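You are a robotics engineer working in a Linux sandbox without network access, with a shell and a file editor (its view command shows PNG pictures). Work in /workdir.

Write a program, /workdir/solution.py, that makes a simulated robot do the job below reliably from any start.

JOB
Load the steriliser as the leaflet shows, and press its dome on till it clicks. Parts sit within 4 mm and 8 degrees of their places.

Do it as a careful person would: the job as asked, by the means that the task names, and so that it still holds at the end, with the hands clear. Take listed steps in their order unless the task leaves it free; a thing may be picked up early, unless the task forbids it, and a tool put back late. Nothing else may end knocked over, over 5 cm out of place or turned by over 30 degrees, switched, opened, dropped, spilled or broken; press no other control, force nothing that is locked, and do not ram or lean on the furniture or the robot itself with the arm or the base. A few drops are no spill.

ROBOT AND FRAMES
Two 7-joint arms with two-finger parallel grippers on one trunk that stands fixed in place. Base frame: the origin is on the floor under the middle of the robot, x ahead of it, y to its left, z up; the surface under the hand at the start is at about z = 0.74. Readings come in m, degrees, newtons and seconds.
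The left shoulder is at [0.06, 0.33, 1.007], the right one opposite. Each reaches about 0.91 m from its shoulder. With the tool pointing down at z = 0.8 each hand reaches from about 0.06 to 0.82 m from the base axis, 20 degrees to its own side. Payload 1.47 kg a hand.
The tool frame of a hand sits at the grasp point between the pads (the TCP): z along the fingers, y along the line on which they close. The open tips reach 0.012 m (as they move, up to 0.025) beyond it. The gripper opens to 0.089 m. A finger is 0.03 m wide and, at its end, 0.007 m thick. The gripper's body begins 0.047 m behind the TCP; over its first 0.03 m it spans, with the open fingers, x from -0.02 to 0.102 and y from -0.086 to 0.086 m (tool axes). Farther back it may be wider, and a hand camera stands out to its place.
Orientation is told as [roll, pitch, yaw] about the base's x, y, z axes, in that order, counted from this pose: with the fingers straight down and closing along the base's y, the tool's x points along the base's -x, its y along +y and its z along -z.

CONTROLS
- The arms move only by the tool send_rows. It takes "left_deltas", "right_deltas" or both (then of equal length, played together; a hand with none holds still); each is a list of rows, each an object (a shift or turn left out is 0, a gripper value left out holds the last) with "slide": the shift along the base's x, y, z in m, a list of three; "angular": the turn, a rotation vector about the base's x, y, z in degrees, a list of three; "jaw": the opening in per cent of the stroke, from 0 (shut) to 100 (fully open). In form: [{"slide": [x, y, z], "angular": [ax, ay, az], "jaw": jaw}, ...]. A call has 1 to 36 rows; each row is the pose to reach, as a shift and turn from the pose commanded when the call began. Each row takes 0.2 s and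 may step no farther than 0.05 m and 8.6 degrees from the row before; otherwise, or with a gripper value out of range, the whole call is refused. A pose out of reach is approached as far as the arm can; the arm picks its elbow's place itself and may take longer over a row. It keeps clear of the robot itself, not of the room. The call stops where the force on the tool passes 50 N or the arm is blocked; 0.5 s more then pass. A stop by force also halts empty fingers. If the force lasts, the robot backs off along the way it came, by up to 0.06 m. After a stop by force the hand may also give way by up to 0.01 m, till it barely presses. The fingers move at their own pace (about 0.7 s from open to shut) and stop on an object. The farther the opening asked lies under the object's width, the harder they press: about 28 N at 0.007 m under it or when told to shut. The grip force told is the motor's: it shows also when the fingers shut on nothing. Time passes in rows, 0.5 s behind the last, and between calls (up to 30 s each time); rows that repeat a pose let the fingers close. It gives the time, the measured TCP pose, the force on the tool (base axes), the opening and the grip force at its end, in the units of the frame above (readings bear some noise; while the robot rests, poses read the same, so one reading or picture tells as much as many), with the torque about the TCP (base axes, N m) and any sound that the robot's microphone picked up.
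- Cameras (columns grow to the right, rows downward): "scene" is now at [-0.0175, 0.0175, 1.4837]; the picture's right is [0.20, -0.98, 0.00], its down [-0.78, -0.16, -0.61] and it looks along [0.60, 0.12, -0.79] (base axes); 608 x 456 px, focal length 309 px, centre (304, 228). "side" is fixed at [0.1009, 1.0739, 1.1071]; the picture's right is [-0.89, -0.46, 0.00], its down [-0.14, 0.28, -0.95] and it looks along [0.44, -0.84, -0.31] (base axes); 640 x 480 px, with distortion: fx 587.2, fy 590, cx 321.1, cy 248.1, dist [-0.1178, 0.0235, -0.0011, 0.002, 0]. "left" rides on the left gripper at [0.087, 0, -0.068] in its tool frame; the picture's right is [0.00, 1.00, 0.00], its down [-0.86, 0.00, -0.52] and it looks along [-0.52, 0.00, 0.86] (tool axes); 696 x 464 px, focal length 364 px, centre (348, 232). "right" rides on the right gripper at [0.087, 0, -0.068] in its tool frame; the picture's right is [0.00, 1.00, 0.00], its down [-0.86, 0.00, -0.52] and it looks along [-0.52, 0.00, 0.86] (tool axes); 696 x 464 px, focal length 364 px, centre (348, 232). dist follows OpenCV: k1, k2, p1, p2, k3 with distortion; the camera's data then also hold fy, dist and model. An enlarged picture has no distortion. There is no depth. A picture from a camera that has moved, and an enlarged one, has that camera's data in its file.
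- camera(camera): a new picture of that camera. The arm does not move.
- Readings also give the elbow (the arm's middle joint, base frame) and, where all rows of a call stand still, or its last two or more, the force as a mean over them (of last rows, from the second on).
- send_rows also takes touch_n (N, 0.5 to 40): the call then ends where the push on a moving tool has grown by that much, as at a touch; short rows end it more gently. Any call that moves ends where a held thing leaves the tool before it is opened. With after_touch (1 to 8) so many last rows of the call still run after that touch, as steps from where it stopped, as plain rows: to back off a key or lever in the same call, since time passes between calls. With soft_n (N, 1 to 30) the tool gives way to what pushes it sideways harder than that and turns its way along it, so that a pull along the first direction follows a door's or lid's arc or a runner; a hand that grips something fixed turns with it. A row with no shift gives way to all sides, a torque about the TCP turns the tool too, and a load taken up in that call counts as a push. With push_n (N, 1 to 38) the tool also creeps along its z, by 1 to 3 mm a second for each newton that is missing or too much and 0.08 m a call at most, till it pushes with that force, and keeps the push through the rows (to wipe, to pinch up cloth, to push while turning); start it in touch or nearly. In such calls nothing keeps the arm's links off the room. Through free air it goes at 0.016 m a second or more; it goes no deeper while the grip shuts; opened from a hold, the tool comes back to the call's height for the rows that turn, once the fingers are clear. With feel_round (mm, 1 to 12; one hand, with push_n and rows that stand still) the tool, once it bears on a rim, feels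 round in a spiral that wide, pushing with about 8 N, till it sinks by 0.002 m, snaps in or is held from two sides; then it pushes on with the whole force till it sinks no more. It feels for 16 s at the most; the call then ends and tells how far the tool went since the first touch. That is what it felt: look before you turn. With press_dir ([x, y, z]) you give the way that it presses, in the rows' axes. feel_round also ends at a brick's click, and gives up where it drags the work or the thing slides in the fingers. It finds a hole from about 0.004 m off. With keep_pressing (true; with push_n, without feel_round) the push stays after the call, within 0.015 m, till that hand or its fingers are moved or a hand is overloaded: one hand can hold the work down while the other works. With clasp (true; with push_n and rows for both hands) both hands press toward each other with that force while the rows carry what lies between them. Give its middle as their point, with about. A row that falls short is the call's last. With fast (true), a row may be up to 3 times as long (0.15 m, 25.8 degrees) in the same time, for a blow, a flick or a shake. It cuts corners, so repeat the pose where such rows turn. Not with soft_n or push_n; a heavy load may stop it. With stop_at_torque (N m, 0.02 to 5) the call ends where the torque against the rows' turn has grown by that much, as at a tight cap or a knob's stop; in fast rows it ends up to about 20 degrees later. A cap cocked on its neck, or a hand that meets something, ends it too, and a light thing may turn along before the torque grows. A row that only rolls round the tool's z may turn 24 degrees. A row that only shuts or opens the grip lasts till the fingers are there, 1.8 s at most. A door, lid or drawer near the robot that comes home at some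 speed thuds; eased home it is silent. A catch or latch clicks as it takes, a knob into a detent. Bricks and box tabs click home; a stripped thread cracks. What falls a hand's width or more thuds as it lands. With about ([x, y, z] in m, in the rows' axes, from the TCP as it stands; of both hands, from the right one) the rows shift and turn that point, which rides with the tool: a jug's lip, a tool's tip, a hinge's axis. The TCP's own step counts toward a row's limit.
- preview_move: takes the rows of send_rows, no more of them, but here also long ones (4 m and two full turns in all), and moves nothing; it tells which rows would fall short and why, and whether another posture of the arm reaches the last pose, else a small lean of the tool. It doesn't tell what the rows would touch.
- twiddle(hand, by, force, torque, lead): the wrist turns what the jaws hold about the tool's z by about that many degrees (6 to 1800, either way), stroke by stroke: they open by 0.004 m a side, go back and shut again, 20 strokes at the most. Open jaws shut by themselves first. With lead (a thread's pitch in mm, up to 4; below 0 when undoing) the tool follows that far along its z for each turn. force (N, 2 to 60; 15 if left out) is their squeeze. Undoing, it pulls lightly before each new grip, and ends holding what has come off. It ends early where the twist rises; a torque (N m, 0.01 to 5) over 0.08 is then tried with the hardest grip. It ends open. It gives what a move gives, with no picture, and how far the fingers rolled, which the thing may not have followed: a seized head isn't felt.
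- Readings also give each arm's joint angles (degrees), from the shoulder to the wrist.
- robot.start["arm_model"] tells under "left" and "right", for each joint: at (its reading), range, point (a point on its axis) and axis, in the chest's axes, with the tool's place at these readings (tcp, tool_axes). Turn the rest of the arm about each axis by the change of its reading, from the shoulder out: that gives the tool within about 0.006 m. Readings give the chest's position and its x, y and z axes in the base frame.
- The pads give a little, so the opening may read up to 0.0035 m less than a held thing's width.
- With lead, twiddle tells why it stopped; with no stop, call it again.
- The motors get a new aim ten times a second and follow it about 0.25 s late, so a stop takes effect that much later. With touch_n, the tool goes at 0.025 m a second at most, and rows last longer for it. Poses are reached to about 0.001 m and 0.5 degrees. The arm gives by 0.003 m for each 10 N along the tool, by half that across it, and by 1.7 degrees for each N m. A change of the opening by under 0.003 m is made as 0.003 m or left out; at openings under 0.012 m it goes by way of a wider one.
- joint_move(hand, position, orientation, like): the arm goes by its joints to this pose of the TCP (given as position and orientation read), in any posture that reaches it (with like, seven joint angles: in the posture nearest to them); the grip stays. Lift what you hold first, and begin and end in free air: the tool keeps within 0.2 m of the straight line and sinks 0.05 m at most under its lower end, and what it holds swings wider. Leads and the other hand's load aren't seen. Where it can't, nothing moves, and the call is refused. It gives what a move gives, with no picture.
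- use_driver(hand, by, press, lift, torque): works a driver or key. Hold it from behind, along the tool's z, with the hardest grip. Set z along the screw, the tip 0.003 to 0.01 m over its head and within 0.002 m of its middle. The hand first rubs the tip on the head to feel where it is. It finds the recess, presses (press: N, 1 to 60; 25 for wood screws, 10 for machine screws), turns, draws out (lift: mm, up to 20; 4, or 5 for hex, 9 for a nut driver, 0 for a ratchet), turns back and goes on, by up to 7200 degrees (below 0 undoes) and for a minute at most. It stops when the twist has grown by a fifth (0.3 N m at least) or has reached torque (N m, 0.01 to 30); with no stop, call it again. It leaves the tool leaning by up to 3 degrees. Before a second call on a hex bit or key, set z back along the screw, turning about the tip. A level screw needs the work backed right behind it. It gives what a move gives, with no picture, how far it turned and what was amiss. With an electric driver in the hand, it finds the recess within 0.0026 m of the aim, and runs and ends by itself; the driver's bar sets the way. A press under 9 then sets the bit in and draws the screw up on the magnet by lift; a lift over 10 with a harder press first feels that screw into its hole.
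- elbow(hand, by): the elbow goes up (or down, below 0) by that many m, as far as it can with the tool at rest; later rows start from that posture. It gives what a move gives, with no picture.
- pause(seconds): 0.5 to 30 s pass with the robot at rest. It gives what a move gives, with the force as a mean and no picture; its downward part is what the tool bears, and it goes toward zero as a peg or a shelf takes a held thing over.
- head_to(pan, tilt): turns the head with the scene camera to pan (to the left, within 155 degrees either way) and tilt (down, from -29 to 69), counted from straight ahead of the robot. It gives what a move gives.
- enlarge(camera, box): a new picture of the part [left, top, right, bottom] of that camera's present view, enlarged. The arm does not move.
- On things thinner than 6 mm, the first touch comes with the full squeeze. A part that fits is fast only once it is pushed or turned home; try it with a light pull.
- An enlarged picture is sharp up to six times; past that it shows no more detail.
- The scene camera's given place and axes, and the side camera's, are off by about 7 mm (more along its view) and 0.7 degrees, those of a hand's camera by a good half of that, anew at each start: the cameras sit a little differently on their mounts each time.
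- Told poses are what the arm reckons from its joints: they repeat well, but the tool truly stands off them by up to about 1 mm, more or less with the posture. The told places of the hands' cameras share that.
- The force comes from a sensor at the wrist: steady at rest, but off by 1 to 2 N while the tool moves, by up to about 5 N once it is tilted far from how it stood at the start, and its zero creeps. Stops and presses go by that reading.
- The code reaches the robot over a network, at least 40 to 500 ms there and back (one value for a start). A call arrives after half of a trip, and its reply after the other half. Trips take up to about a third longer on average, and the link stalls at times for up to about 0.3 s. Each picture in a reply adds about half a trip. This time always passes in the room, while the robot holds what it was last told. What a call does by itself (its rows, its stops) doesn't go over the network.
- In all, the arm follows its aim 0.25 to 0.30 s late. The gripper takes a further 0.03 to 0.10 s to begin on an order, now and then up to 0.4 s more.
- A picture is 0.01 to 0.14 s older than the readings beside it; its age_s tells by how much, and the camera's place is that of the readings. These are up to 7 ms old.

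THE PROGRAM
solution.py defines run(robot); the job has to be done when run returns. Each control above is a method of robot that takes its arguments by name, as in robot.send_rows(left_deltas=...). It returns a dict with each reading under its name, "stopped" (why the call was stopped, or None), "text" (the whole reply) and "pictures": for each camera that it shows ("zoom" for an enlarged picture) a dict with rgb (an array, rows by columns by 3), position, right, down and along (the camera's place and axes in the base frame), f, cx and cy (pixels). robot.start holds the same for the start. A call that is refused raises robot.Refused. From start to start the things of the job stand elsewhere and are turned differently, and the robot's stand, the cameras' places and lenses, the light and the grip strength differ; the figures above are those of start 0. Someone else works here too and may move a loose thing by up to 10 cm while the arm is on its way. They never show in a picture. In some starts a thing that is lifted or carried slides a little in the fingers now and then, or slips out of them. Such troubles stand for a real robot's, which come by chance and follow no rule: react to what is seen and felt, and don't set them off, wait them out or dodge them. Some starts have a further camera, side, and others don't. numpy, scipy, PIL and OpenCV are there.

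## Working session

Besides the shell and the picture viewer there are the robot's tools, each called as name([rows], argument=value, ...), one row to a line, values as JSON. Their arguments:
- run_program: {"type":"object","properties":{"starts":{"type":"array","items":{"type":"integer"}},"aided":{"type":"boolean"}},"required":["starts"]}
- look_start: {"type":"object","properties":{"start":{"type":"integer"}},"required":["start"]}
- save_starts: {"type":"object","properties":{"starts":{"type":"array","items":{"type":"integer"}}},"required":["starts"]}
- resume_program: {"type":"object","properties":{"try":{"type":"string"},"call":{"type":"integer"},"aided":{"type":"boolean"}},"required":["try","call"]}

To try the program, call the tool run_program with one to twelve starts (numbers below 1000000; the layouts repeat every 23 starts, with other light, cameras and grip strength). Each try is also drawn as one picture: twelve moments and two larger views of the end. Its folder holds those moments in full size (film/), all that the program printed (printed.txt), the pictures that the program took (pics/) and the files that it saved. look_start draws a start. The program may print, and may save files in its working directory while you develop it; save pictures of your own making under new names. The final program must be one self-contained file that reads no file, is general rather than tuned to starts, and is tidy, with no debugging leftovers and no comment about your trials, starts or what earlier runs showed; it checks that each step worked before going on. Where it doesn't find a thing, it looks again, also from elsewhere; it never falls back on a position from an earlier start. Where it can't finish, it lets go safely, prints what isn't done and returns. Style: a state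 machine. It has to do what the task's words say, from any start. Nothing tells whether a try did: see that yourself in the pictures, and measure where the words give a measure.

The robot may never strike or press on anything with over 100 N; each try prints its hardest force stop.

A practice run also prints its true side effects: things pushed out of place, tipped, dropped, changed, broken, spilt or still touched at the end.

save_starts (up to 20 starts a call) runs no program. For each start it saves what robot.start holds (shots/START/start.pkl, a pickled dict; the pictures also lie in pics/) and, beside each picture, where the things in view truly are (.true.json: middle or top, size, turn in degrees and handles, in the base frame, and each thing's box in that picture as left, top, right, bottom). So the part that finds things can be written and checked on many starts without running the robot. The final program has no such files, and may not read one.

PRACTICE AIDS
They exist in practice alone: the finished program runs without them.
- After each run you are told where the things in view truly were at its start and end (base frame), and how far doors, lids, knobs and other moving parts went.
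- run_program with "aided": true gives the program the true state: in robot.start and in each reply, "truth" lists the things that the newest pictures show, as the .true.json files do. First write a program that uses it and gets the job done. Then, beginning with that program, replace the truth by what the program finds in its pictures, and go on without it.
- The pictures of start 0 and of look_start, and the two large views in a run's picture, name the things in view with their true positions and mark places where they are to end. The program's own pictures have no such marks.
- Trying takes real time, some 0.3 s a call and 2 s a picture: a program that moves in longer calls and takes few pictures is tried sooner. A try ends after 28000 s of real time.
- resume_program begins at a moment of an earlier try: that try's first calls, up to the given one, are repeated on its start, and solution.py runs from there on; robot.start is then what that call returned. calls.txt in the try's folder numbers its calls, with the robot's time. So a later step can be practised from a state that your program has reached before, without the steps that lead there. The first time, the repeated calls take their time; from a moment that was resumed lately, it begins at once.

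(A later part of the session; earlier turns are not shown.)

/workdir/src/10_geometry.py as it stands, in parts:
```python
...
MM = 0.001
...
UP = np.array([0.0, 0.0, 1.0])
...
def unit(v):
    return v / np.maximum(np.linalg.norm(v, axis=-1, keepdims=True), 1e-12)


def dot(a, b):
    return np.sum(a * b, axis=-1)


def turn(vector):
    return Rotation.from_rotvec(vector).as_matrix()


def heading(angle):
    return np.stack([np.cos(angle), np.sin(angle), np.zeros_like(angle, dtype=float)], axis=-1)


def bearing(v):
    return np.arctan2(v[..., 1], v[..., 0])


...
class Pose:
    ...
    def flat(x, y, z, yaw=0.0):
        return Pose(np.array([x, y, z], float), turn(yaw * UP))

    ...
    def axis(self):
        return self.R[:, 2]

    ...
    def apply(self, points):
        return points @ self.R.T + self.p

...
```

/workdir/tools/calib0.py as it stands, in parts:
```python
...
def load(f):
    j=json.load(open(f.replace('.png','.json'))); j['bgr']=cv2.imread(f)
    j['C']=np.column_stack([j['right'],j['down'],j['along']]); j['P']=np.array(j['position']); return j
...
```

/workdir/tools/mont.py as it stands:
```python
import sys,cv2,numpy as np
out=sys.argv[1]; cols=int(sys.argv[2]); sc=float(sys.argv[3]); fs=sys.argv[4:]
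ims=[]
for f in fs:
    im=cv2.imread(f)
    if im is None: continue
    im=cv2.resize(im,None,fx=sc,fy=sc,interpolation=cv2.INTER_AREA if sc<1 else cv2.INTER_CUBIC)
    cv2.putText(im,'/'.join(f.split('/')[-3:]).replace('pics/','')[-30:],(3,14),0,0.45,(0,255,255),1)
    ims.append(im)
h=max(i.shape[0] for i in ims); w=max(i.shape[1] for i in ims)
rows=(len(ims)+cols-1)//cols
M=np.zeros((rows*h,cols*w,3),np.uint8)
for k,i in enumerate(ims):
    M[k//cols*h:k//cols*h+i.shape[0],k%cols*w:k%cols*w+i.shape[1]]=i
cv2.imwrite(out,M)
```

run_program(starts=[1,2,4,6,9,12,15], aided=true)

```text
start 1: the program ran to its end; ended at 45 s after 32 calls; force stops 0; side effects: none; picture: runs/007_start1/film.png
truly, at the start (base frame, m): steriliser base middle [0.639, 0.047, 0.761], turned -81.0 degrees; peg rack middle [0.649, 0.346, 0.779], turned 1.0 degrees; upturned bottle middle [0.545, 0.497, 0.796], turned -8.0 degrees; bottle collar middle [0.437, -0.076, 0.75], turned -161.0 degrees; latex teat middle [0.496, -0.425, 0.759], turned -51.0 degrees; upturned bottle middle [0.334, 0.292, 0.796], turned 74.0 degrees; bottle collar middle [0.362, -0.093, 0.75], turned -132.0 degrees; latex teat middle [0.503, -0.489, 0.759], turned 149.0 degrees; upturned bottle middle [0.398, 0.01, 0.796], turned -55.0 degrees; bottle collar middle [0.47, -0.279, 0.75], turned 39.0 degrees; latex teat middle [0.494, -0.157, 0.759], turned 99.0 degrees; soother middle [0.465, 0.237, 0.759], turned -40.0 degrees; soother middle [0.468, 0.357, 0.759], turned -98.0 degrees; steriliser dome middle [0.68, -0.255, 0.819], turned -104.0 degrees; draining board middle [0.425, 0.25, 0.76], turned -90.0 degrees
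truly, at the end (base frame, m): steriliser base middle [0.639, 0.047, 0.761], turned -81.0 degrees; peg rack middle [0.649, 0.346, 0.779], turned 1.0 degrees; upturned bottle middle [0.545, 0.497, 0.796], turned -8.0 degrees; bottle collar middle [0.437, -0.076, 0.75], turned -161.0 degrees; latex teat middle [0.496, -0.425, 0.759], turned -51.0 degrees; upturned bottle middle [0.334, 0.292, 0.796], turned 74.0 degrees; bottle collar middle [0.362, -0.093, 0.75], turned -132.0 degrees; latex teat middle [0.503, -0.489, 0.759], turned 149.0 degrees; upturned bottle middle [0.398, 0.01, 0.796], turned -55.0 degrees; bottle collar middle [0.47, -0.279, 0.75], turned 39.0 degrees; latex teat middle [0.494, -0.157, 0.759], turned 99.0 degrees; soother middle [0.465, 0.237, 0.759], turned -40.0 degrees; soother middle [0.468, 0.357, 0.759], turned -98.0 degrees; steriliser dome middle [0.68, -0.255, 0.819], turned -104.0 degrees; draining board middle [0.425, 0.25, 0.76], turned -90.0 degrees; leaflet middle [0.908, 0.108, 0.873], turned -89.0 degrees

start 2: the program ran to its end; ended at 46 s after 32 calls; force stops 0; side effects: none; picture: runs/007_start2/film.png
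truly, at the start (base frame, m): steriliser base middle [0.737, 0.081, 0.761], turned -112.0 degrees; peg rack middle [0.768, 0.408, 0.779], turned -145.0 degrees; upturned bottle middle [0.493, 0.546, 0.796], turned 89.0 degrees; bottle collar middle [0.531, -0.007, 0.75], turned -154.0 degrees; latex teat middle [0.507, -0.392, 0.759], turned 122.0 degrees; upturned bottle middle [0.552, 0.439, 0.806], turned 79.0 degrees; bottle collar middle [0.535, -0.123, 0.75], turned -125.0 degrees; latex teat middle [0.462, -0.174, 0.759], turned 82.0 degrees; upturned bottle middle [0.474, 0.339, 0.796], turned 4.0 degrees; bottle collar middle [0.496, -0.283, 0.75], turned 81.0 degrees; latex teat middle [0.466, -0.093, 0.759], turned 143.0 degrees; soother middle [0.572, 0.333, 0.759], turned -79.0 degrees; soother middle [0.486, -0.018, 0.754], turned 176.0 degrees; steriliser dome middle [0.724, -0.259, 0.819], turned -160.0 degrees; draining board middle [0.525, 0.3, 0.76], turned -90.0 degrees
truly, at the end (base frame, m): steriliser base middle [0.737, 0.081, 0.761], turned -112.0 degrees; peg rack middle [0.768, 0.408, 0.779], turned -145.0 degrees; upturned bottle middle [0.493, 0.546, 0.796], turned 89.0 degrees; bottle collar middle [0.531, -0.007, 0.75], turned -154.0 degrees; latex teat middle [0.507, -0.392, 0.759], turned 122.0 degrees; upturned bottle middle [0.552, 0.439, 0.806], turned 79.0 degrees; bottle collar middle [0.535, -0.123, 0.75], turned -125.0 degrees; latex teat middle [0.462, -0.174, 0.759], turned 82.0 degrees; upturned bottle middle [0.474, 0.339, 0.796], turned 4.0 degrees; bottle collar middle [0.496, -0.283, 0.75], turned 81.0 degrees; latex teat middle [0.466, -0.093, 0.759], turned 143.0 degrees; soother middle [0.572, 0.333, 0.759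], turned -79.0 degrees; soother middle [0.486, -0.018, 0.754], turned 176.0 degrees; steriliser dome middle [0.724, -0.259, 0.819], turned -160.0 degrees

start 4: the program ran to its end; ended at 43 s after 32 calls; force stops 0; side effects: none; picture: runs/007_start4/film.png
truly, at the start (base frame, m): steriliser base middle [0.76, 0.191, 0.761], turned 87.0 degrees; peg rack middle [0.807, 0.545, 0.779], turned 176.0 degrees; upturned bottle middle [0.515, 0.351, 0.796], turned 87.0 degrees; bottle collar middle [0.552, 0.136, 0.75], turned -9.0 degrees; latex teat middle [0.603, -0.265, 0.759], turned 113.0 degrees; upturned bottle middle [0.652, 0.64, 0.796], turned 172.0 degrees; bottle collar middle [0.538, -0.055, 0.75], turned -72.0 degrees; latex teat middle [0.65, -0.168, 0.759], turned 99.0 degrees; upturned bottle middle [0.675, 0.386, 0.764], turned -84.0 degrees; bottle collar middle [0.669, -0.002, 0.75], turned -166.0 degrees; latex teat middle [0.637, -0.07, 0.759], turned 101.0 degrees; soother middle [0.552, 0.494, 0.772], turned -81.0 degrees; soother middle [0.62, 0.481, 0.759], turned -92.0 degrees; steriliser dome middle [0.871, -0.079, 0.819], turned -82.0 degrees; draining board middle [0.575, 0.4, 0.76], turned -90.0 degrees
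truly, at the end (base frame, m): steriliser base middle [0.76, 0.191, 0.761], turned 87.0 degrees; peg rack middle [0.807, 0.545, 0.779], turned 176.0 degrees; upturned bottle middle [0.515, 0.351, 0.796], turned 87.0 degrees; bottle collar middle [0.552, 0.136, 0.75], turned -9.0 degrees; latex teat middle [0.603, -0.265, 0.759], turned 113.0 degrees; upturned bottle middle [0.652, 0.64, 0.796], turned 172.0 degrees; bottle collar middle [0.538, -0.055, 0.75], turned -72.0 degrees; latex teat middle [0.65, -0.168, 0.759], turned 99.0 degrees; upturned bottle middle [0.675, 0.386, 0.764], turned -84.0 degrees; bottle collar middle [0.669, -0.002, 0.75], turned -166.0 degrees; latex teat middle [0.637, -0.07, 0.759], turned 101.0 degrees; soother middle [0.552, 0.494, 0.772], turned -81.0 degrees; soother middle [0.62, 0.481, 0.759], turned -92.0 degrees; steriliser dome middle [0.871, -0.079, 0.819], turned -82.0 degrees; draining board middle [0.575, 0.4, 0.76], turned -90.0 degrees; leaflet middle [1.079, 0.306, 0.873], turned -81.0 degrees

start 6: the program ran to its end; ended at 29 s after 26 calls; force stops 0; side effects: none; picture: runs/007_start6/film.png
truly, at the start (base frame, m): steriliser base middle [0.65, 0.15, 0.761], turned -90.0 degrees; peg rack middle [0.669, 0.384, 0.779], turned -179.0 degrees; upturned bottle middle [0.607, 0.539, 0.796], turned 136.0 degrees; bottle collar middle [0.5, -0.118, 0.75], turned 66.0 degrees; latex teat middle [0.421, -0.012, 0.759], turned 42.0 degrees; upturned bottle middle [0.604, 0.49, 0.765], turned 96.0 degrees; bottle collar middle [0.474, 0.074, 0.75], turned 59.0 degrees; latex teat middle [0.543, -0.201, 0.759], turned 63.0 degrees; upturned bottle middle [0.409, 0.291, 0.796], turned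 -5.0 degrees; bottle collar middle [0.5, -0.044, 0.75], turned 111.0 degrees; latex teat middle [0.436, -0.231, 0.759], turned 12.0 degrees; soother middle [0.4, 0.191, 0.763], turned -97.0 degrees; soother middle [0.492, 0.234, 0.772], turned 63.0 degrees; steriliser dome middle [0.733, -0.177, 0.819], turned -85.0 degrees; draining board middle [0.475, 0.35, 0.76], turned -90.0 degrees
truly, at the end (base frame, m): steriliser base middle [0.65, 0.15, 0.761], turned -90.0 degrees; peg rack middle [0.669, 0.384, 0.779], turned -179.0 degrees; upturned bottle middle [0.607, 0.539, 0.796], turned 136.0 degrees; bottle collar middle [0.5, -0.118, 0.75], turned 66.0 degrees; latex teat middle [0.421, -0.012, 0.759], turned 42.0 degrees; upturned bottle middle [0.604, 0.49, 0.765], turned 96.0 degrees; bottle collar middle [0.474, 0.074, 0.75], turned 59.0 degrees; latex teat middle [0.543, -0.201, 0.759], turned 63.0 degrees; upturned bottle middle [0.409, 0.291, 0.796], turned -5.0 degrees; bottle collar middle [0.5, -0.044, 0.75], turned 111.0 degrees; latex teat middle [0.436, -0.231, 0.759], turned 12.0 degrees; soother middle [0.4, 0.191, 0.763], turned -97.0 degrees; soother middle [0.492, 0.234, 0.772], turned 63.0 degrees; steriliser dome middle [0.733, -0.177, 0.819], turned -85.0 degrees; draining board middle [0.475, 0.35, 0.76], turned -90.0 degrees

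start 9: the program ran to its end; ended at 41 s after 26 calls; force stops 0; side effects: none; picture: runs/007_start9/film.png
truly, at the start (base frame, m): steriliser base middle [0.634, 0.114, 0.761], turned -102.0 degrees; peg rack middle [0.655, 0.409, 0.779], turned -10.0 degrees; upturned bottle middle [0.478, 0.419, 0.796], turned -59.0 degrees; bottle collar middle [0.412, 0.041, 0.75], turned -26.0 degrees; latex teat middle [0.409, -0.188, 0.759], turned -127.0 degrees; upturned bottle middle [0.476, 0.498, 0.796], turned -170.0 degrees; bottle collar middle [0.466, -0.402, 0.75], turned 103.0 degrees; latex teat middle [0.455, -0.325, 0.759], turned -103.0 degrees; upturned bottle middle [0.503, 0.343, 0.765], turned -81.0 degrees; bottle collar middle [0.38, -0.081, 0.75], turned -117.0 degrees; latex teat middle [0.401, -0.405, 0.759], turned -151.0 degrees; soother middle [0.347, 0.153, 0.763], turned 69.0 degrees; soother middle [0.346, 0.359, 0.763], turned 143.0 degrees; steriliser dome middle [0.641, -0.195, 0.819], turned 19.0 degrees; draining board middle [0.389, 0.323, 0.76], turned -89.0 degrees
truly, at the end (base frame, m): steriliser base middle [0.634, 0.114, 0.761], turned -102.0 degrees; peg rack middle [0.655, 0.409, 0.779], turned -10.0 degrees; upturned bottle middle [0.478, 0.419, 0.796], turned -59.0 degrees; bottle collar middle [0.412, 0.041, 0.75], turned -26.0 degrees; latex teat middle [0.409, -0.188, 0.759], turned -127.0 degrees; upturned bottle middle [0.476, 0.498, 0.796], turned -170.0 degrees; bottle collar middle [0.466, -0.402, 0.75], turned 103.0 degrees; latex teat middle [0.455, -0.325, 0.759], turned -103.0 degrees; upturned bottle middle [0.503, 0.343, 0.765], turned -81.0 degrees; bottle collar middle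 [0.38, -0.081, 0.75], turned -117.0 degrees; latex teat middle [0.401, -0.405, 0.759], turned -151.0 degrees; soother middle [0.347, 0.153, 0.763], turned 69.0 degrees; soother middle [0.346, 0.359, 0.763], turned 143.0 degrees; steriliser dome middle [0.641, -0.195, 0.819], turned 19.0 degrees; draining board middle [0.389, 0.323, 0.76], turned -89.0 degrees

start 12: the program ran to its end; ended at 35 s after 26 calls; force stops 0; side effects: none; picture: runs/007_start12/film.png
truly, at the start (base frame, m): steriliser base middle [0.671, 0.166, 0.761], turned -164.0 degrees; peg rack middle [0.741, 0.501, 0.779], turned -173.0 degrees; upturned bottle middle [0.522, 0.639, 0.796], turned -51.0 degrees; bottle collar middle [0.464, 0.073, 0.75], turned 139.0 degrees; latex teat middle [0.42, -0.153, 0.759], turned 90.0 degrees; upturned bottle middle [0.426, 0.606, 0.796], turned 20.0 degrees; bottle collar middle [0.477, -0.281, 0.75], turned 137.0 degrees; latex teat middle [0.475, -0.006, 0.759], turned 174.0 degrees; upturned bottle middle [0.475, 0.346, 0.806], turned -40.0 degrees; bottle collar middle [0.475, -0.163, 0.75], turned 93.0 degrees; latex teat middle [0.492, -0.076, 0.759], turned -3.0 degrees; soother middle [0.548, 0.272, 0.76], turned 68.0 degrees; soother middle [0.404, 0.15, 0.763], turned 105.0 degrees; steriliser dome middle [0.693, -0.146, 0.819], turned -79.0 degrees; draining board middle [0.475, 0.35, 0.76], turned -90.0 degrees
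truly, at the end (base frame, m): steriliser base middle [0.671, 0.166, 0.761], turned -164.0 degrees; peg rack middle [0.741, 0.501, 0.779], turned -173.0 degrees; upturned bottle middle [0.522, 0.639, 0.796], turned -51.0 degrees; bottle collar middle [0.464, 0.073, 0.75], turned 139.0 degrees; latex teat middle [0.42, -0.153, 0.759], turned 90.0 degrees; upturned bottle middle [0.426, 0.606, 0.796], turned 20.0 degrees; bottle collar middle [0.477, -0.281, 0.75], turned 137.0 degrees; latex teat middle [0.475, -0.006, 0.759], turned 174.0 degrees; upturned bottle middle [0.475, 0.346, 0.806], turned -40.0 degrees; bottle collar middle [0.475, -0.163, 0.75], turned 93.0 degrees; latex teat middle [0.492, -0.076, 0.759], turned -3.0 degrees; soother middle [0.548, 0.272, 0.76], turned 68.0 degrees; soother middle [0.404, 0.15, 0.763], turned 105.0 degrees; steriliser dome middle [0.693, -0.146, 0.819], turned -79.0 degrees; draining board middle [0.475, 0.35, 0.76], turned -90.0 degrees; leaflet middle [0.96, 0.158, 0.873], turned -92.0 degrees

start 15: the program ran to its end; ended at 39 s after 32 calls; force stops 0; side effects: none; picture: runs/007_start15/film.png
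truly, at the start (base frame, m): steriliser base middle [0.669, 0.213, 0.761], turned -88.0 degrees; peg rack middle [0.693, 0.486, 0.779], turned -90.0 degrees; upturned bottle middle [0.51, 0.655, 0.796], turned 3.0 degrees; bottle collar middle [0.452, -0.005, 0.75], turned 113.0 degrees; latex teat middle [0.534, 0.009, 0.759], turned 89.0 degrees; upturned bottle middle [0.383, 0.561, 0.796], turned -27.0 degrees; bottle collar middle [0.431, -0.078, 0.75], turned -27.0 degrees; latex teat middle [0.518, -0.266, 0.759], turned 49.0 degrees; upturned bottle middle [0.564, 0.352, 0.765], turned 87.0 degrees; bottle collar middle [0.54, -0.17, 0.75], turned -88.0 degrees; latex teat middle [0.467, -0.185, 0.759], turned 94.0 degrees; soother middle [0.457, 0.265, 0.764], turned -174.0 degrees; soother middle [0.404, 0.216, 0.763], turned -93.0 degrees; steriliser dome middle [0.712, -0.097, 0.819], turned -11.0 degrees; draining board middle [0.475, 0.4, 0.76], turned -90.0 degrees
truly, at the end (base frame, m): steriliser base middle [0.669, 0.213, 0.761], turned -88.0 degrees; peg rack middle [0.693, 0.486, 0.779], turned -90.0 degrees; upturned bottle middle [0.51, 0.655, 0.796], turned 3.0 degrees; bottle collar middle [0.452, -0.005, 0.75], turned 113.0 degrees; latex teat middle [0.534, 0.009, 0.759], turned 89.0 degrees; upturned bottle middle [0.383, 0.561, 0.796], turned -27.0 degrees; bottle collar middle [0.431, -0.078, 0.75], turned -27.0 degrees; latex teat middle [0.518, -0.266, 0.759], turned 49.0 degrees; upturned bottle middle [0.564, 0.352, 0.765], turned 87.0 degrees; bottle collar middle [0.54, -0.17, 0.75], turned -88.0 degrees; latex teat middle [0.467, -0.185, 0.759], turned 94.0 degrees; soother middle [0.457, 0.265, 0.764], turned -174.0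 degrees; soother middle [0.404, 0.216, 0.763], turned -93.0 degrees; steriliser dome middle [0.712, -0.097, 0.819], turned -11.0 degrees; draining board middle [0.475, 0.4, 0.76], turned -90.0 degrees
```

```bash
cd /workdir; ls runs; grep -hv '^$' runs/*_start12/printed.txt | cut -c1-150; python3 tools/mont.py tmp/m.png 4 0.66 $(ls runs/*_start12/pics/*{left,right}.png | sort)
```

```text
002_start0
003_start0
004_start0
005_start5
006_start4
007_start1
007_start12
007_start15
007_start2
007_start4
007_start6
007_start9
r  [ 0.55 -0.01  1.06] psi67 n 11 dt3.4 e1.4 0.4 [ 67  33 -54  68  26  90 -81] [ 0.17 -0.17  1.23]  
r  [ 0.62 -0.19  1.09] psi-4 n 13 dt4.1 e2.1 0.3 [ 86  26 -88  97  31  65 -16] [ 0.12 -0.2   1.27]  
r  [ 0.59 -0.29  1.06] psi-84 n 13 dt4.0 e0.8 0.3 [ 66  41 -92  88  41  93  56] [ 0.18 -0.18  1.23]  
r  [ 0.33 -0.42  1.1 ] psi18 n 11 dt3.8 e0.9 0.3 [ 118   44 -153  127   19   94  -41] [ 0.   -0.17  1.25]  
l  [0.55 0.24 1.06] psi-89 n 11 dt3.2 e1.5 0.2 [121 -22 -96  95 -22  83 -73] [0.16 0.4  1.28]  
l  [0.62 0.37 1.09] psi-17 n 13 dt4.2 e0.8 0.4 [ 103   -7 -105  100   -4   60  -12] [0.12 0.37 1.3 ]  
l  [0.63 0.56 1.06] psi58 n 13 dt4.1 e0.5 0.3 [ 132  -35 -136   62  -23   91   69] [0.22 0.46 1.23]  
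l  [0.6  0.33 0.97] psi48 n 6 dt3.3 e1.1 0.2 [ 133  -22 -125   98  -19   70   61] [0.19 0.4  1.27]  
l  [0.59 0.2  0.97] psi-48 n 15 dt4.6 e0.4 0.3 [ 136  -35 -105   97  -35   76  -25] [0.22 0.42 1.24]  
```

View /workdir/tmp/m.png

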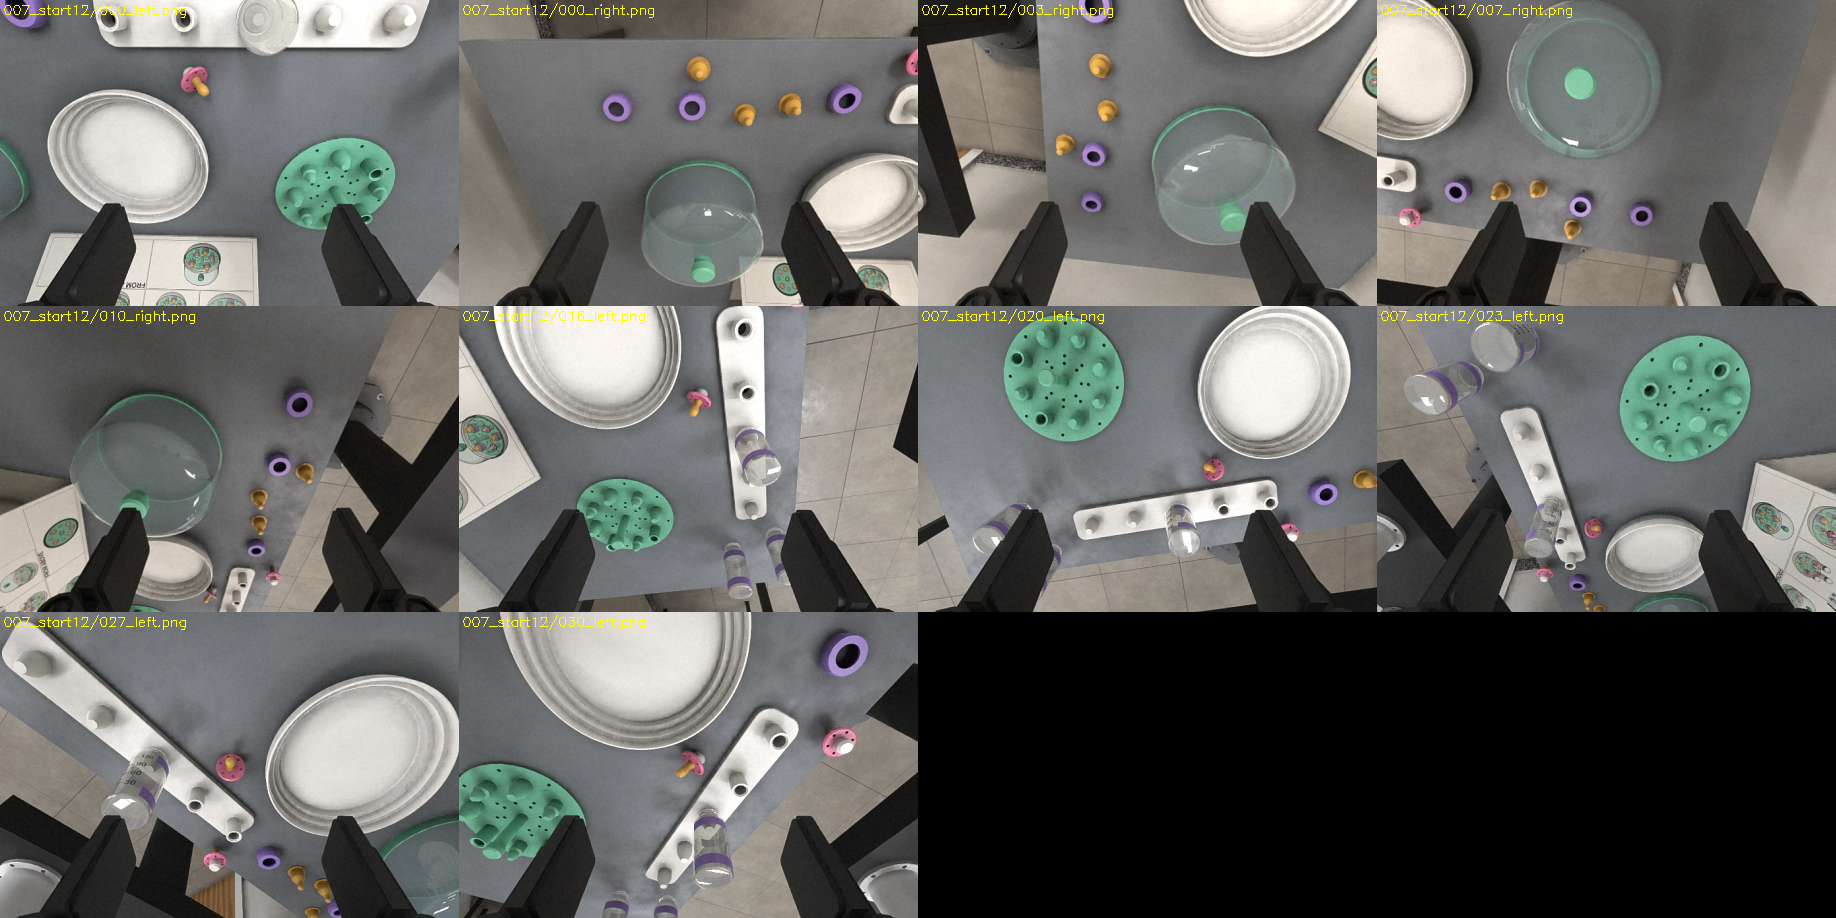

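```bash
cd /workdir
cat > src/20_shapes.py <<'EOF'
# ---------------------------------------------------------------- shapes of the things

PURPLE, PINK, AMBER, GREEN, WHITE, CLEAR, NOTHING = range(7)


class Lathe:
    """A body of revolution about its z axis, from runs of (colour, radius, height, radius, height, ...) in mm."""
    CELL = 0.5 * MM
    BORDER = 0.05

    def __init__(self, *runs):
        corners, colours = [], []
        for colour, *values in runs:
            for corner in zip(values[::2], values[1::2]):
                corners.append(corner)
                colours.append(colour)
        self.outline = np.array(corners, float) * MM
        self.colours = np.array(colours[1:])
        self.radius, self.height = self.outline.max(axis=0)
        self.size = np.hypot(self.radius, self.height / 2)
        self.middle = self.height / 2 * UP
        self.field = self._distance_field()

    def _distance_field(self):
        r, z = np.meshgrid(np.arange(0, self.radius + self.BORDER, self.CELL),
                           np.arange(-self.BORDER, self.height + self.BORDER, self.CELL), indexing="ij")
        distance, inside = np.full(r.shape, np.inf), np.zeros(r.shape, bool)
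        for (r0, z0), (r1, z1) in zip(self.outline[:-1], self.outline[1:]):
            t = np.clip(((r - r0) * (r1 - r0) + (z - z0) * (z1 - z0)) / ((r1 - r0) ** 2 + (z1 - z0) ** 2), 0, 1)
            distance = np.minimum(distance, np.hypot(r - r0 - t * (r1 - r0), z - z0 - t * (z1 - z0)))
            if z0 != z1:
                inside ^= ((z0 > z) != (z1 > z)) & (r < r0 + (z - z0) * (r1 - r0) / (z1 - z0))
        return np.where(inside, -distance, distance).astype(np.float32)

    def distance(self, points):
        """Signed distance from the surface; no more than BORDER is told."""
        r = np.rint(np.hypot(points[..., 0], points[..., 1]) / self.CELL).astype(int)
        z = np.rint((points[..., 2] + self.BORDER) / self.CELL).astype(int)
        return self.field[np.minimum(r, self.field.shape[0] - 1), np.clip(z, 0, self.field.shape[1] - 1)]

    def cast(self, eye, rays):
        """The colour that each ray from the eye meets first, and how far along the ray."""
        (r0, z0), (r1, z1) = self.outline[:-1].T, self.outline[1:].T
        rise = np.where(z1 == z0, 1e-6, z1 - z0)
        slope = (r1 - r0) / rise
        radius, growth = r0 + slope * (eye[2] - z0), slope * rays[:, 2:]
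        a = dot(rays[:, :2], rays[:, :2])[:, None] - growth ** 2
        b = (rays[:, :2] @ eye[:2])[:, None] - radius * growth
        c = eye[:2] @ eye[:2] - radius ** 2
        with np.errstate(invalid="ignore", divide="ignore"):
            root = np.sqrt(b * b - a * c)
            t = np.stack([(-b - root) / a, (-b + root) / a])
            share = (eye[2] + t * rays[:, 2:] - z0) / rise
            t = np.where((share >= 0) & (share <= 1) & (t > 0), t, np.inf).min(axis=0)
        nearest = t.min(axis=1)
        return np.where(np.isfinite(nearest), self.colours[t.argmin(axis=1)], NOTHING), nearest

    def edges(self, eye):
        """Points on the borders of the coloured areas seen from the eye, their outward normals and colours."""
        points, tangents = [], []
        for r, z in self.outline[self.outline[:, 0] > 0]:
            around = np.linspace(0, 2 * np.pi, int(np.clip(r / MM * 3, 16, 90)), endpoint=False)
            points.append(r * heading(around) + z * UP)
            tangents.append(heading(around + np.pi / 2))
        for (r0, z0), (r1, z1) in zip(self.outline[:-1], self.outline[1:]):
            if abs(z1 - z0) < 3 * MM:
                continue
            cosine = (r0 + (r1 - r0) / (z1 - z0) * (eye[2] - z0)) / max(np.hypot(*eye[:2]), 1e-9)
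            if abs(cosine) < 1:
                for side in heading(bearing(eye) + np.arccos(cosine) * np.array([-1, 1])):
                    low, high = r0 * side + z0 * UP, r1 * side + z1 * UP
                    line = np.linspace(low, high, int(abs(z1 - z0) / (2.5 * MM)) + 2)[1:-1]
                    points.append(line)
                    tangents.append(np.broadcast_to(high - low, line.shape))
        points = np.concatenate(points)
        normals = unit(np.cross(points - eye, np.concatenate(tangents)))
        ahead, behind = (self.cast(eye, points + side * 0.1 * MM * normals - eye)[0] for side in (1, -1))
        colours = np.minimum(ahead, behind)
        keep = (ahead != behind) & (colours <= WHITE)
        normals[ahead < behind] *= -1
        return points[keep], normals[keep], colours[keep]

    def surface(self, spacing):
        """Points spread over the surface."""
        rings = []
        for a, b in zip(self.outline[:-1], self.outline[1:]):
            for r, z in np.linspace(a, b, int(np.linalg.norm(b - a) / spacing) + 1, endpoint=False):
                around = np.linspace(0, 2 * np.pi, int(2 * np.pi * r / spacing) + 4, endpoint=False)
                rings.append(r * heading(around) + z * UP)
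        return np.concatenate(rings)

    def lowest(self, axis):
        """Height of the lowest point over the body's origin when its axis points that way."""
        level = np.hypot(axis[..., 0], axis[..., 1])[..., None]
        return np.min(self.outline[:, 1] * axis[..., 2:] - self.outline[:, 0] * level, axis=-1)


class Block:
    """A box between two corners, in mm."""

    def __init__(self, low, high):
        self.low, self.high = np.array(low, float) * MM, np.array(high, float) * MM
        self.middle, self.half = (self.low + self.high) / 2, (self.high - self.low) / 2
        self.size = np.linalg.norm(self.half)

    def distance(self, points):
        beyond = np.abs(points - self.middle) - self.half
        return np.linalg.norm(np.maximum(beyond, 0), axis=-1) + np.minimum(beyond.max(axis=-1), 0)

    def surface(self, spacing):
        ticks = [np.linspace(a, b, int(np.ceil((b - a) / spacing)) + 1) for a, b in zip(self.low, self.high)]
        grid = np.stack(np.meshgrid(*ticks), axis=-1).reshape(-1, 3)
        return grid[self.distance(grid) > -1e-6]

    def hides(self, eye, points):
        """Which of the points lie behind the box, seen from the eye."""
        with np.errstate(divide="ignore", invalid="ignore"):
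            ends = (np.stack([self.low, self.high])[:, None] - eye) / (points - eye)
        enter, leave = ends.min(axis=0).max(axis=-1), ends.max(axis=0).min(axis=-1)
        return (enter < leave) & (enter < 1) & (leave > 0)


COLLAR = Lathe((PURPLE, 17.5, 0, 21, 0, 21, 18, 19.8, 19.5, 12.3, 19.5), (CLEAR, 12.3, 16.5, 17.5, 16.5, 17.5, 0))
TEAT = Lathe((AMBER, 0, 0, 17.5, 0, 17.5, 2, 12.7, 2.2, 12.7, 15.5, 5.2, 26, 5.2, 30, 5.7, 34, 3.8, 37.2, 0, 38))
SOOTHER = Lathe((AMBER, 0, 0, 4, 0, 6.7, 8, 5, 18, 5, 24), (PINK, 12, 24, 20, 27, 20, 29, 18, 30.3, 9.3, 31),
                (WHITE, 9.3, 42, 7, 45, 0, 45))
BOTTLE = Lathe((CLEAR, 0, 0, 16.5, 0, 16.5, 12, 24.5, 22, 24.5, 27), (PURPLE, 24.5, 41.5), (CLEAR, 24.5, 92.5),
               (PURPLE, 24.5, 107), (CLEAR, 23.5, 110, 20, 112, 0, 112))
DOME = Lathe((CLEAR, 0, 125, 80, 122, 96, 112, 101, 100, 109.5, 0), (GREEN, 111.5, 0, 111.5, 11),
             (CLEAR, 110, 11.5, 103, 100, 98, 114, 81, 124.5, 14, 128), (GREEN, 14, 141, 18, 143, 18, 155, 15, 158, 0, 158))
RACK = Lathe((GREEN, 0, 0, 103, 0, 103, 4, 9, 4, 9, 63, 12, 66, 12, 76, 10, 78, 0, 78))
BASE = Lathe((CLEAR, 0, 0, 104, 0, 116, 26, 117, 42), (WHITE, 115, 42, 112.5, 30, 107, 30, 104, 19, 97, 19, 90, 3, 0, 3))
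CONE_PEG = Lathe((GREEN, 0, 0, 13.2, 0, 13.2, 17, 6, 34, 0, 34))
STEP_PEG = Lathe((GREEN, 0, 0, 11.2, 0, 11.2, 21.5, 8.3, 24.5, 8.3, 31, 4, 37.5, 0, 37.5))
TUBE = Lathe((GREEN, 8, 0, 12, 0, 12, 34.5, 10, 34.5, 8, 31.5, 8, 0))
BOARD_PEG = Lathe((WHITE, 0, 0, 13.2, 0, 13.2, 40, 0, 40))

STATIONS = [CONE_PEG, STEP_PEG, CONE_PEG, STEP_PEG, CONE_PEG, TUBE, STEP_PEG, TUBE]
STATION_SPOTS = 70 * MM * heading(np.radians(45) * np.arange(8))
RACK_HOLES = np.concatenate([r * MM * heading(np.radians(22.5 + 45 * np.arange(8))) for r in (30, 42, 92)]) + 4 * MM * UP
RACK_LEDGE, DOME_LEDGE, BOARD_TOP = 19 * MM, 30 * MM, 9.5 * MM
CARD_SLOPE = np.radians(53.5)
CARD = Pose(np.zeros(3), turn([0, np.pi / 2 - CARD_SLOPE, 0]))


@dataclass(frozen=True, eq=False)
class Kind:
    name: str
    count: int
    shape: object
    fittings: tuple = ()


def fittings_at(shapes, spots):
    return tuple((shape, Pose.flat(*spot)) for shape, spot in zip(shapes, spots))


collar_kind = Kind("collar", 3, COLLAR)
teat_kind = Kind("teat", 3, TEAT)
soother_kind = Kind("soother", 2, SOOTHER)
bottle_kind = Kind("bottle", 3, BOTTLE)
dome_kind = Kind("dome", 1, DOME)
rack_kind = Kind("rack", 1, RACK, fittings_at(STATIONS, STATION_SPOTS))
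base_kind = Kind("base", 1, BASE)
board_kind = Kind("board", 1, Block((-32, -195, 0), (32, 195, 9.5)),
                  fittings_at([BOARD_PEG] * 5, [(0, y * MM, 0) for y in (-166, -83, 0, 83, 166)]))
leaflet_kind = Kind("leaflet", 1, Block((0, -210, 0), (190, 210, 5)), ((Block((0, -210, 0), (5, 210, 330)), CARD),))


@dataclass(eq=False)
class Thing:
    kind: Kind
    pose: Pose

    @property
    def middle(self):
        return self.pose.apply(self.kind.shape.middle)

    def bodies(self):
        return [(self.kind.shape, self.pose)] + [(shape, self.pose * pose) for shape, pose in self.kind.fittings]
EOF
cat > tools/chroma.py <<'EOF'
import sys,pickle,glob
exec(open('src/10_geometry.py').read()); exec(open('src/20_shapes.py').read())
ims=[]
for s,idx in((12,(5,7)),(6,(5,6)),(2,(6,3)),(9,(7,2))):
    D=pickle.load(open(f'runs/007_start{s}/views.pkl','rb'))
    for i in idx:
        v=D['views'][i]; rgb=v['pic']['rgb'].astype(np.float32)
        allv=[np.median(w['pic']['rgb'][60:280,100:600].reshape(-1,3),axis=0) for w in D['views'] if w['hand']==v['hand']]
        t=np.median(allv,axis=0); print(s,v['hand'],t, np.round(np.std(cv2.Laplacian(rgb[...,1]-rgb[...,2],-1))/4.5,1))
        x=cv2.GaussianBlur(rgb/t.astype(np.float32),(0,0),0.7); m=x.mean(2)+0.25
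        a=(x[...,0]-x[...,1])/m; b=(x[...,2]-x[...,1])/m
        hue=np.arctan2(b,a); mag=np.hypot(a,b)
        hsv=np.dstack([(hue%(2*np.pi))/np.pi*90,np.full(a.shape,255),np.select([mag>0.3,mag>0.2,mag>0.12,mag>0.07],[255,190,120,60],0)]).astype(np.uint8)
        ims.append(np.hstack([cv2.resize(rgb[...,::-1].astype(np.uint8),None,fx=.66,fy=.66,interpolation=cv2.INTER_AREA),cv2.resize(cv2.cvtColor(hsv,cv2.COLOR_HSV2BGR),None,fx=.66,fy=.66,interpolation=cv2.INTER_AREA)]))
        h=np.histogram(np.degrees(hue[mag>0.3]),bins=np.arange(-180,181,10))[0]; print({int(k):int(n) for k,n in zip(np.arange(-175,180,10),h) if n>40})
cv2.imwrite('tmp/m.png',np.vstack([np.hstack(ims[k:k+2]) for k in range(0,8,2)]))
EOF
python3 tools/chroma.py
```

```text
12 left [122.5 128.  130. ] 1.1
{-155: 10132, -145: 1835, -55: 316, -45: 93, 5: 45, 15: 485, 55: 168, 65: 724}
12 left [122.5 128.  130. ] 1.1
{-155: 28801, -145: 496, -55: 527, -45: 94, -5: 59, 5: 78, 15: 706, 65: 1243}
6 left [84.5 94.  94.5] 0.7
{-155: 11092, -145: 5968, 5: 155, 15: 2565, 45: 81, 55: 629, 65: 213}
6 left [84.5 94.  94.5] 0.7
{-155: 14921, -145: 7614, -45: 753, -35: 147, 5: 59, 15: 572, 55: 1529, 65: 920}
2 left [93.5 95.  93.5] 0.6
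{-155: 18387, -145: 8024, -55: 45, 5: 50, 15: 921, 55: 163, 65: 1360}
2 right [79.5 82.5 82.5] 0.5
{-155: 1758, -145: 242, -55: 1374, -45: 657, -35: 78, 15: 227, 65: 2041, 75: 49}
9 left [65.  82.5 80. ] 0.7
{-155: 10174, -145: 791, 15: 526, 45: 215, 55: 1853}
9 right [74.  75.5 75. ] 0.8
{-155: 1776, -145: 780, -55: 1373, -45: 56, 65: 3144, 75: 140}
```

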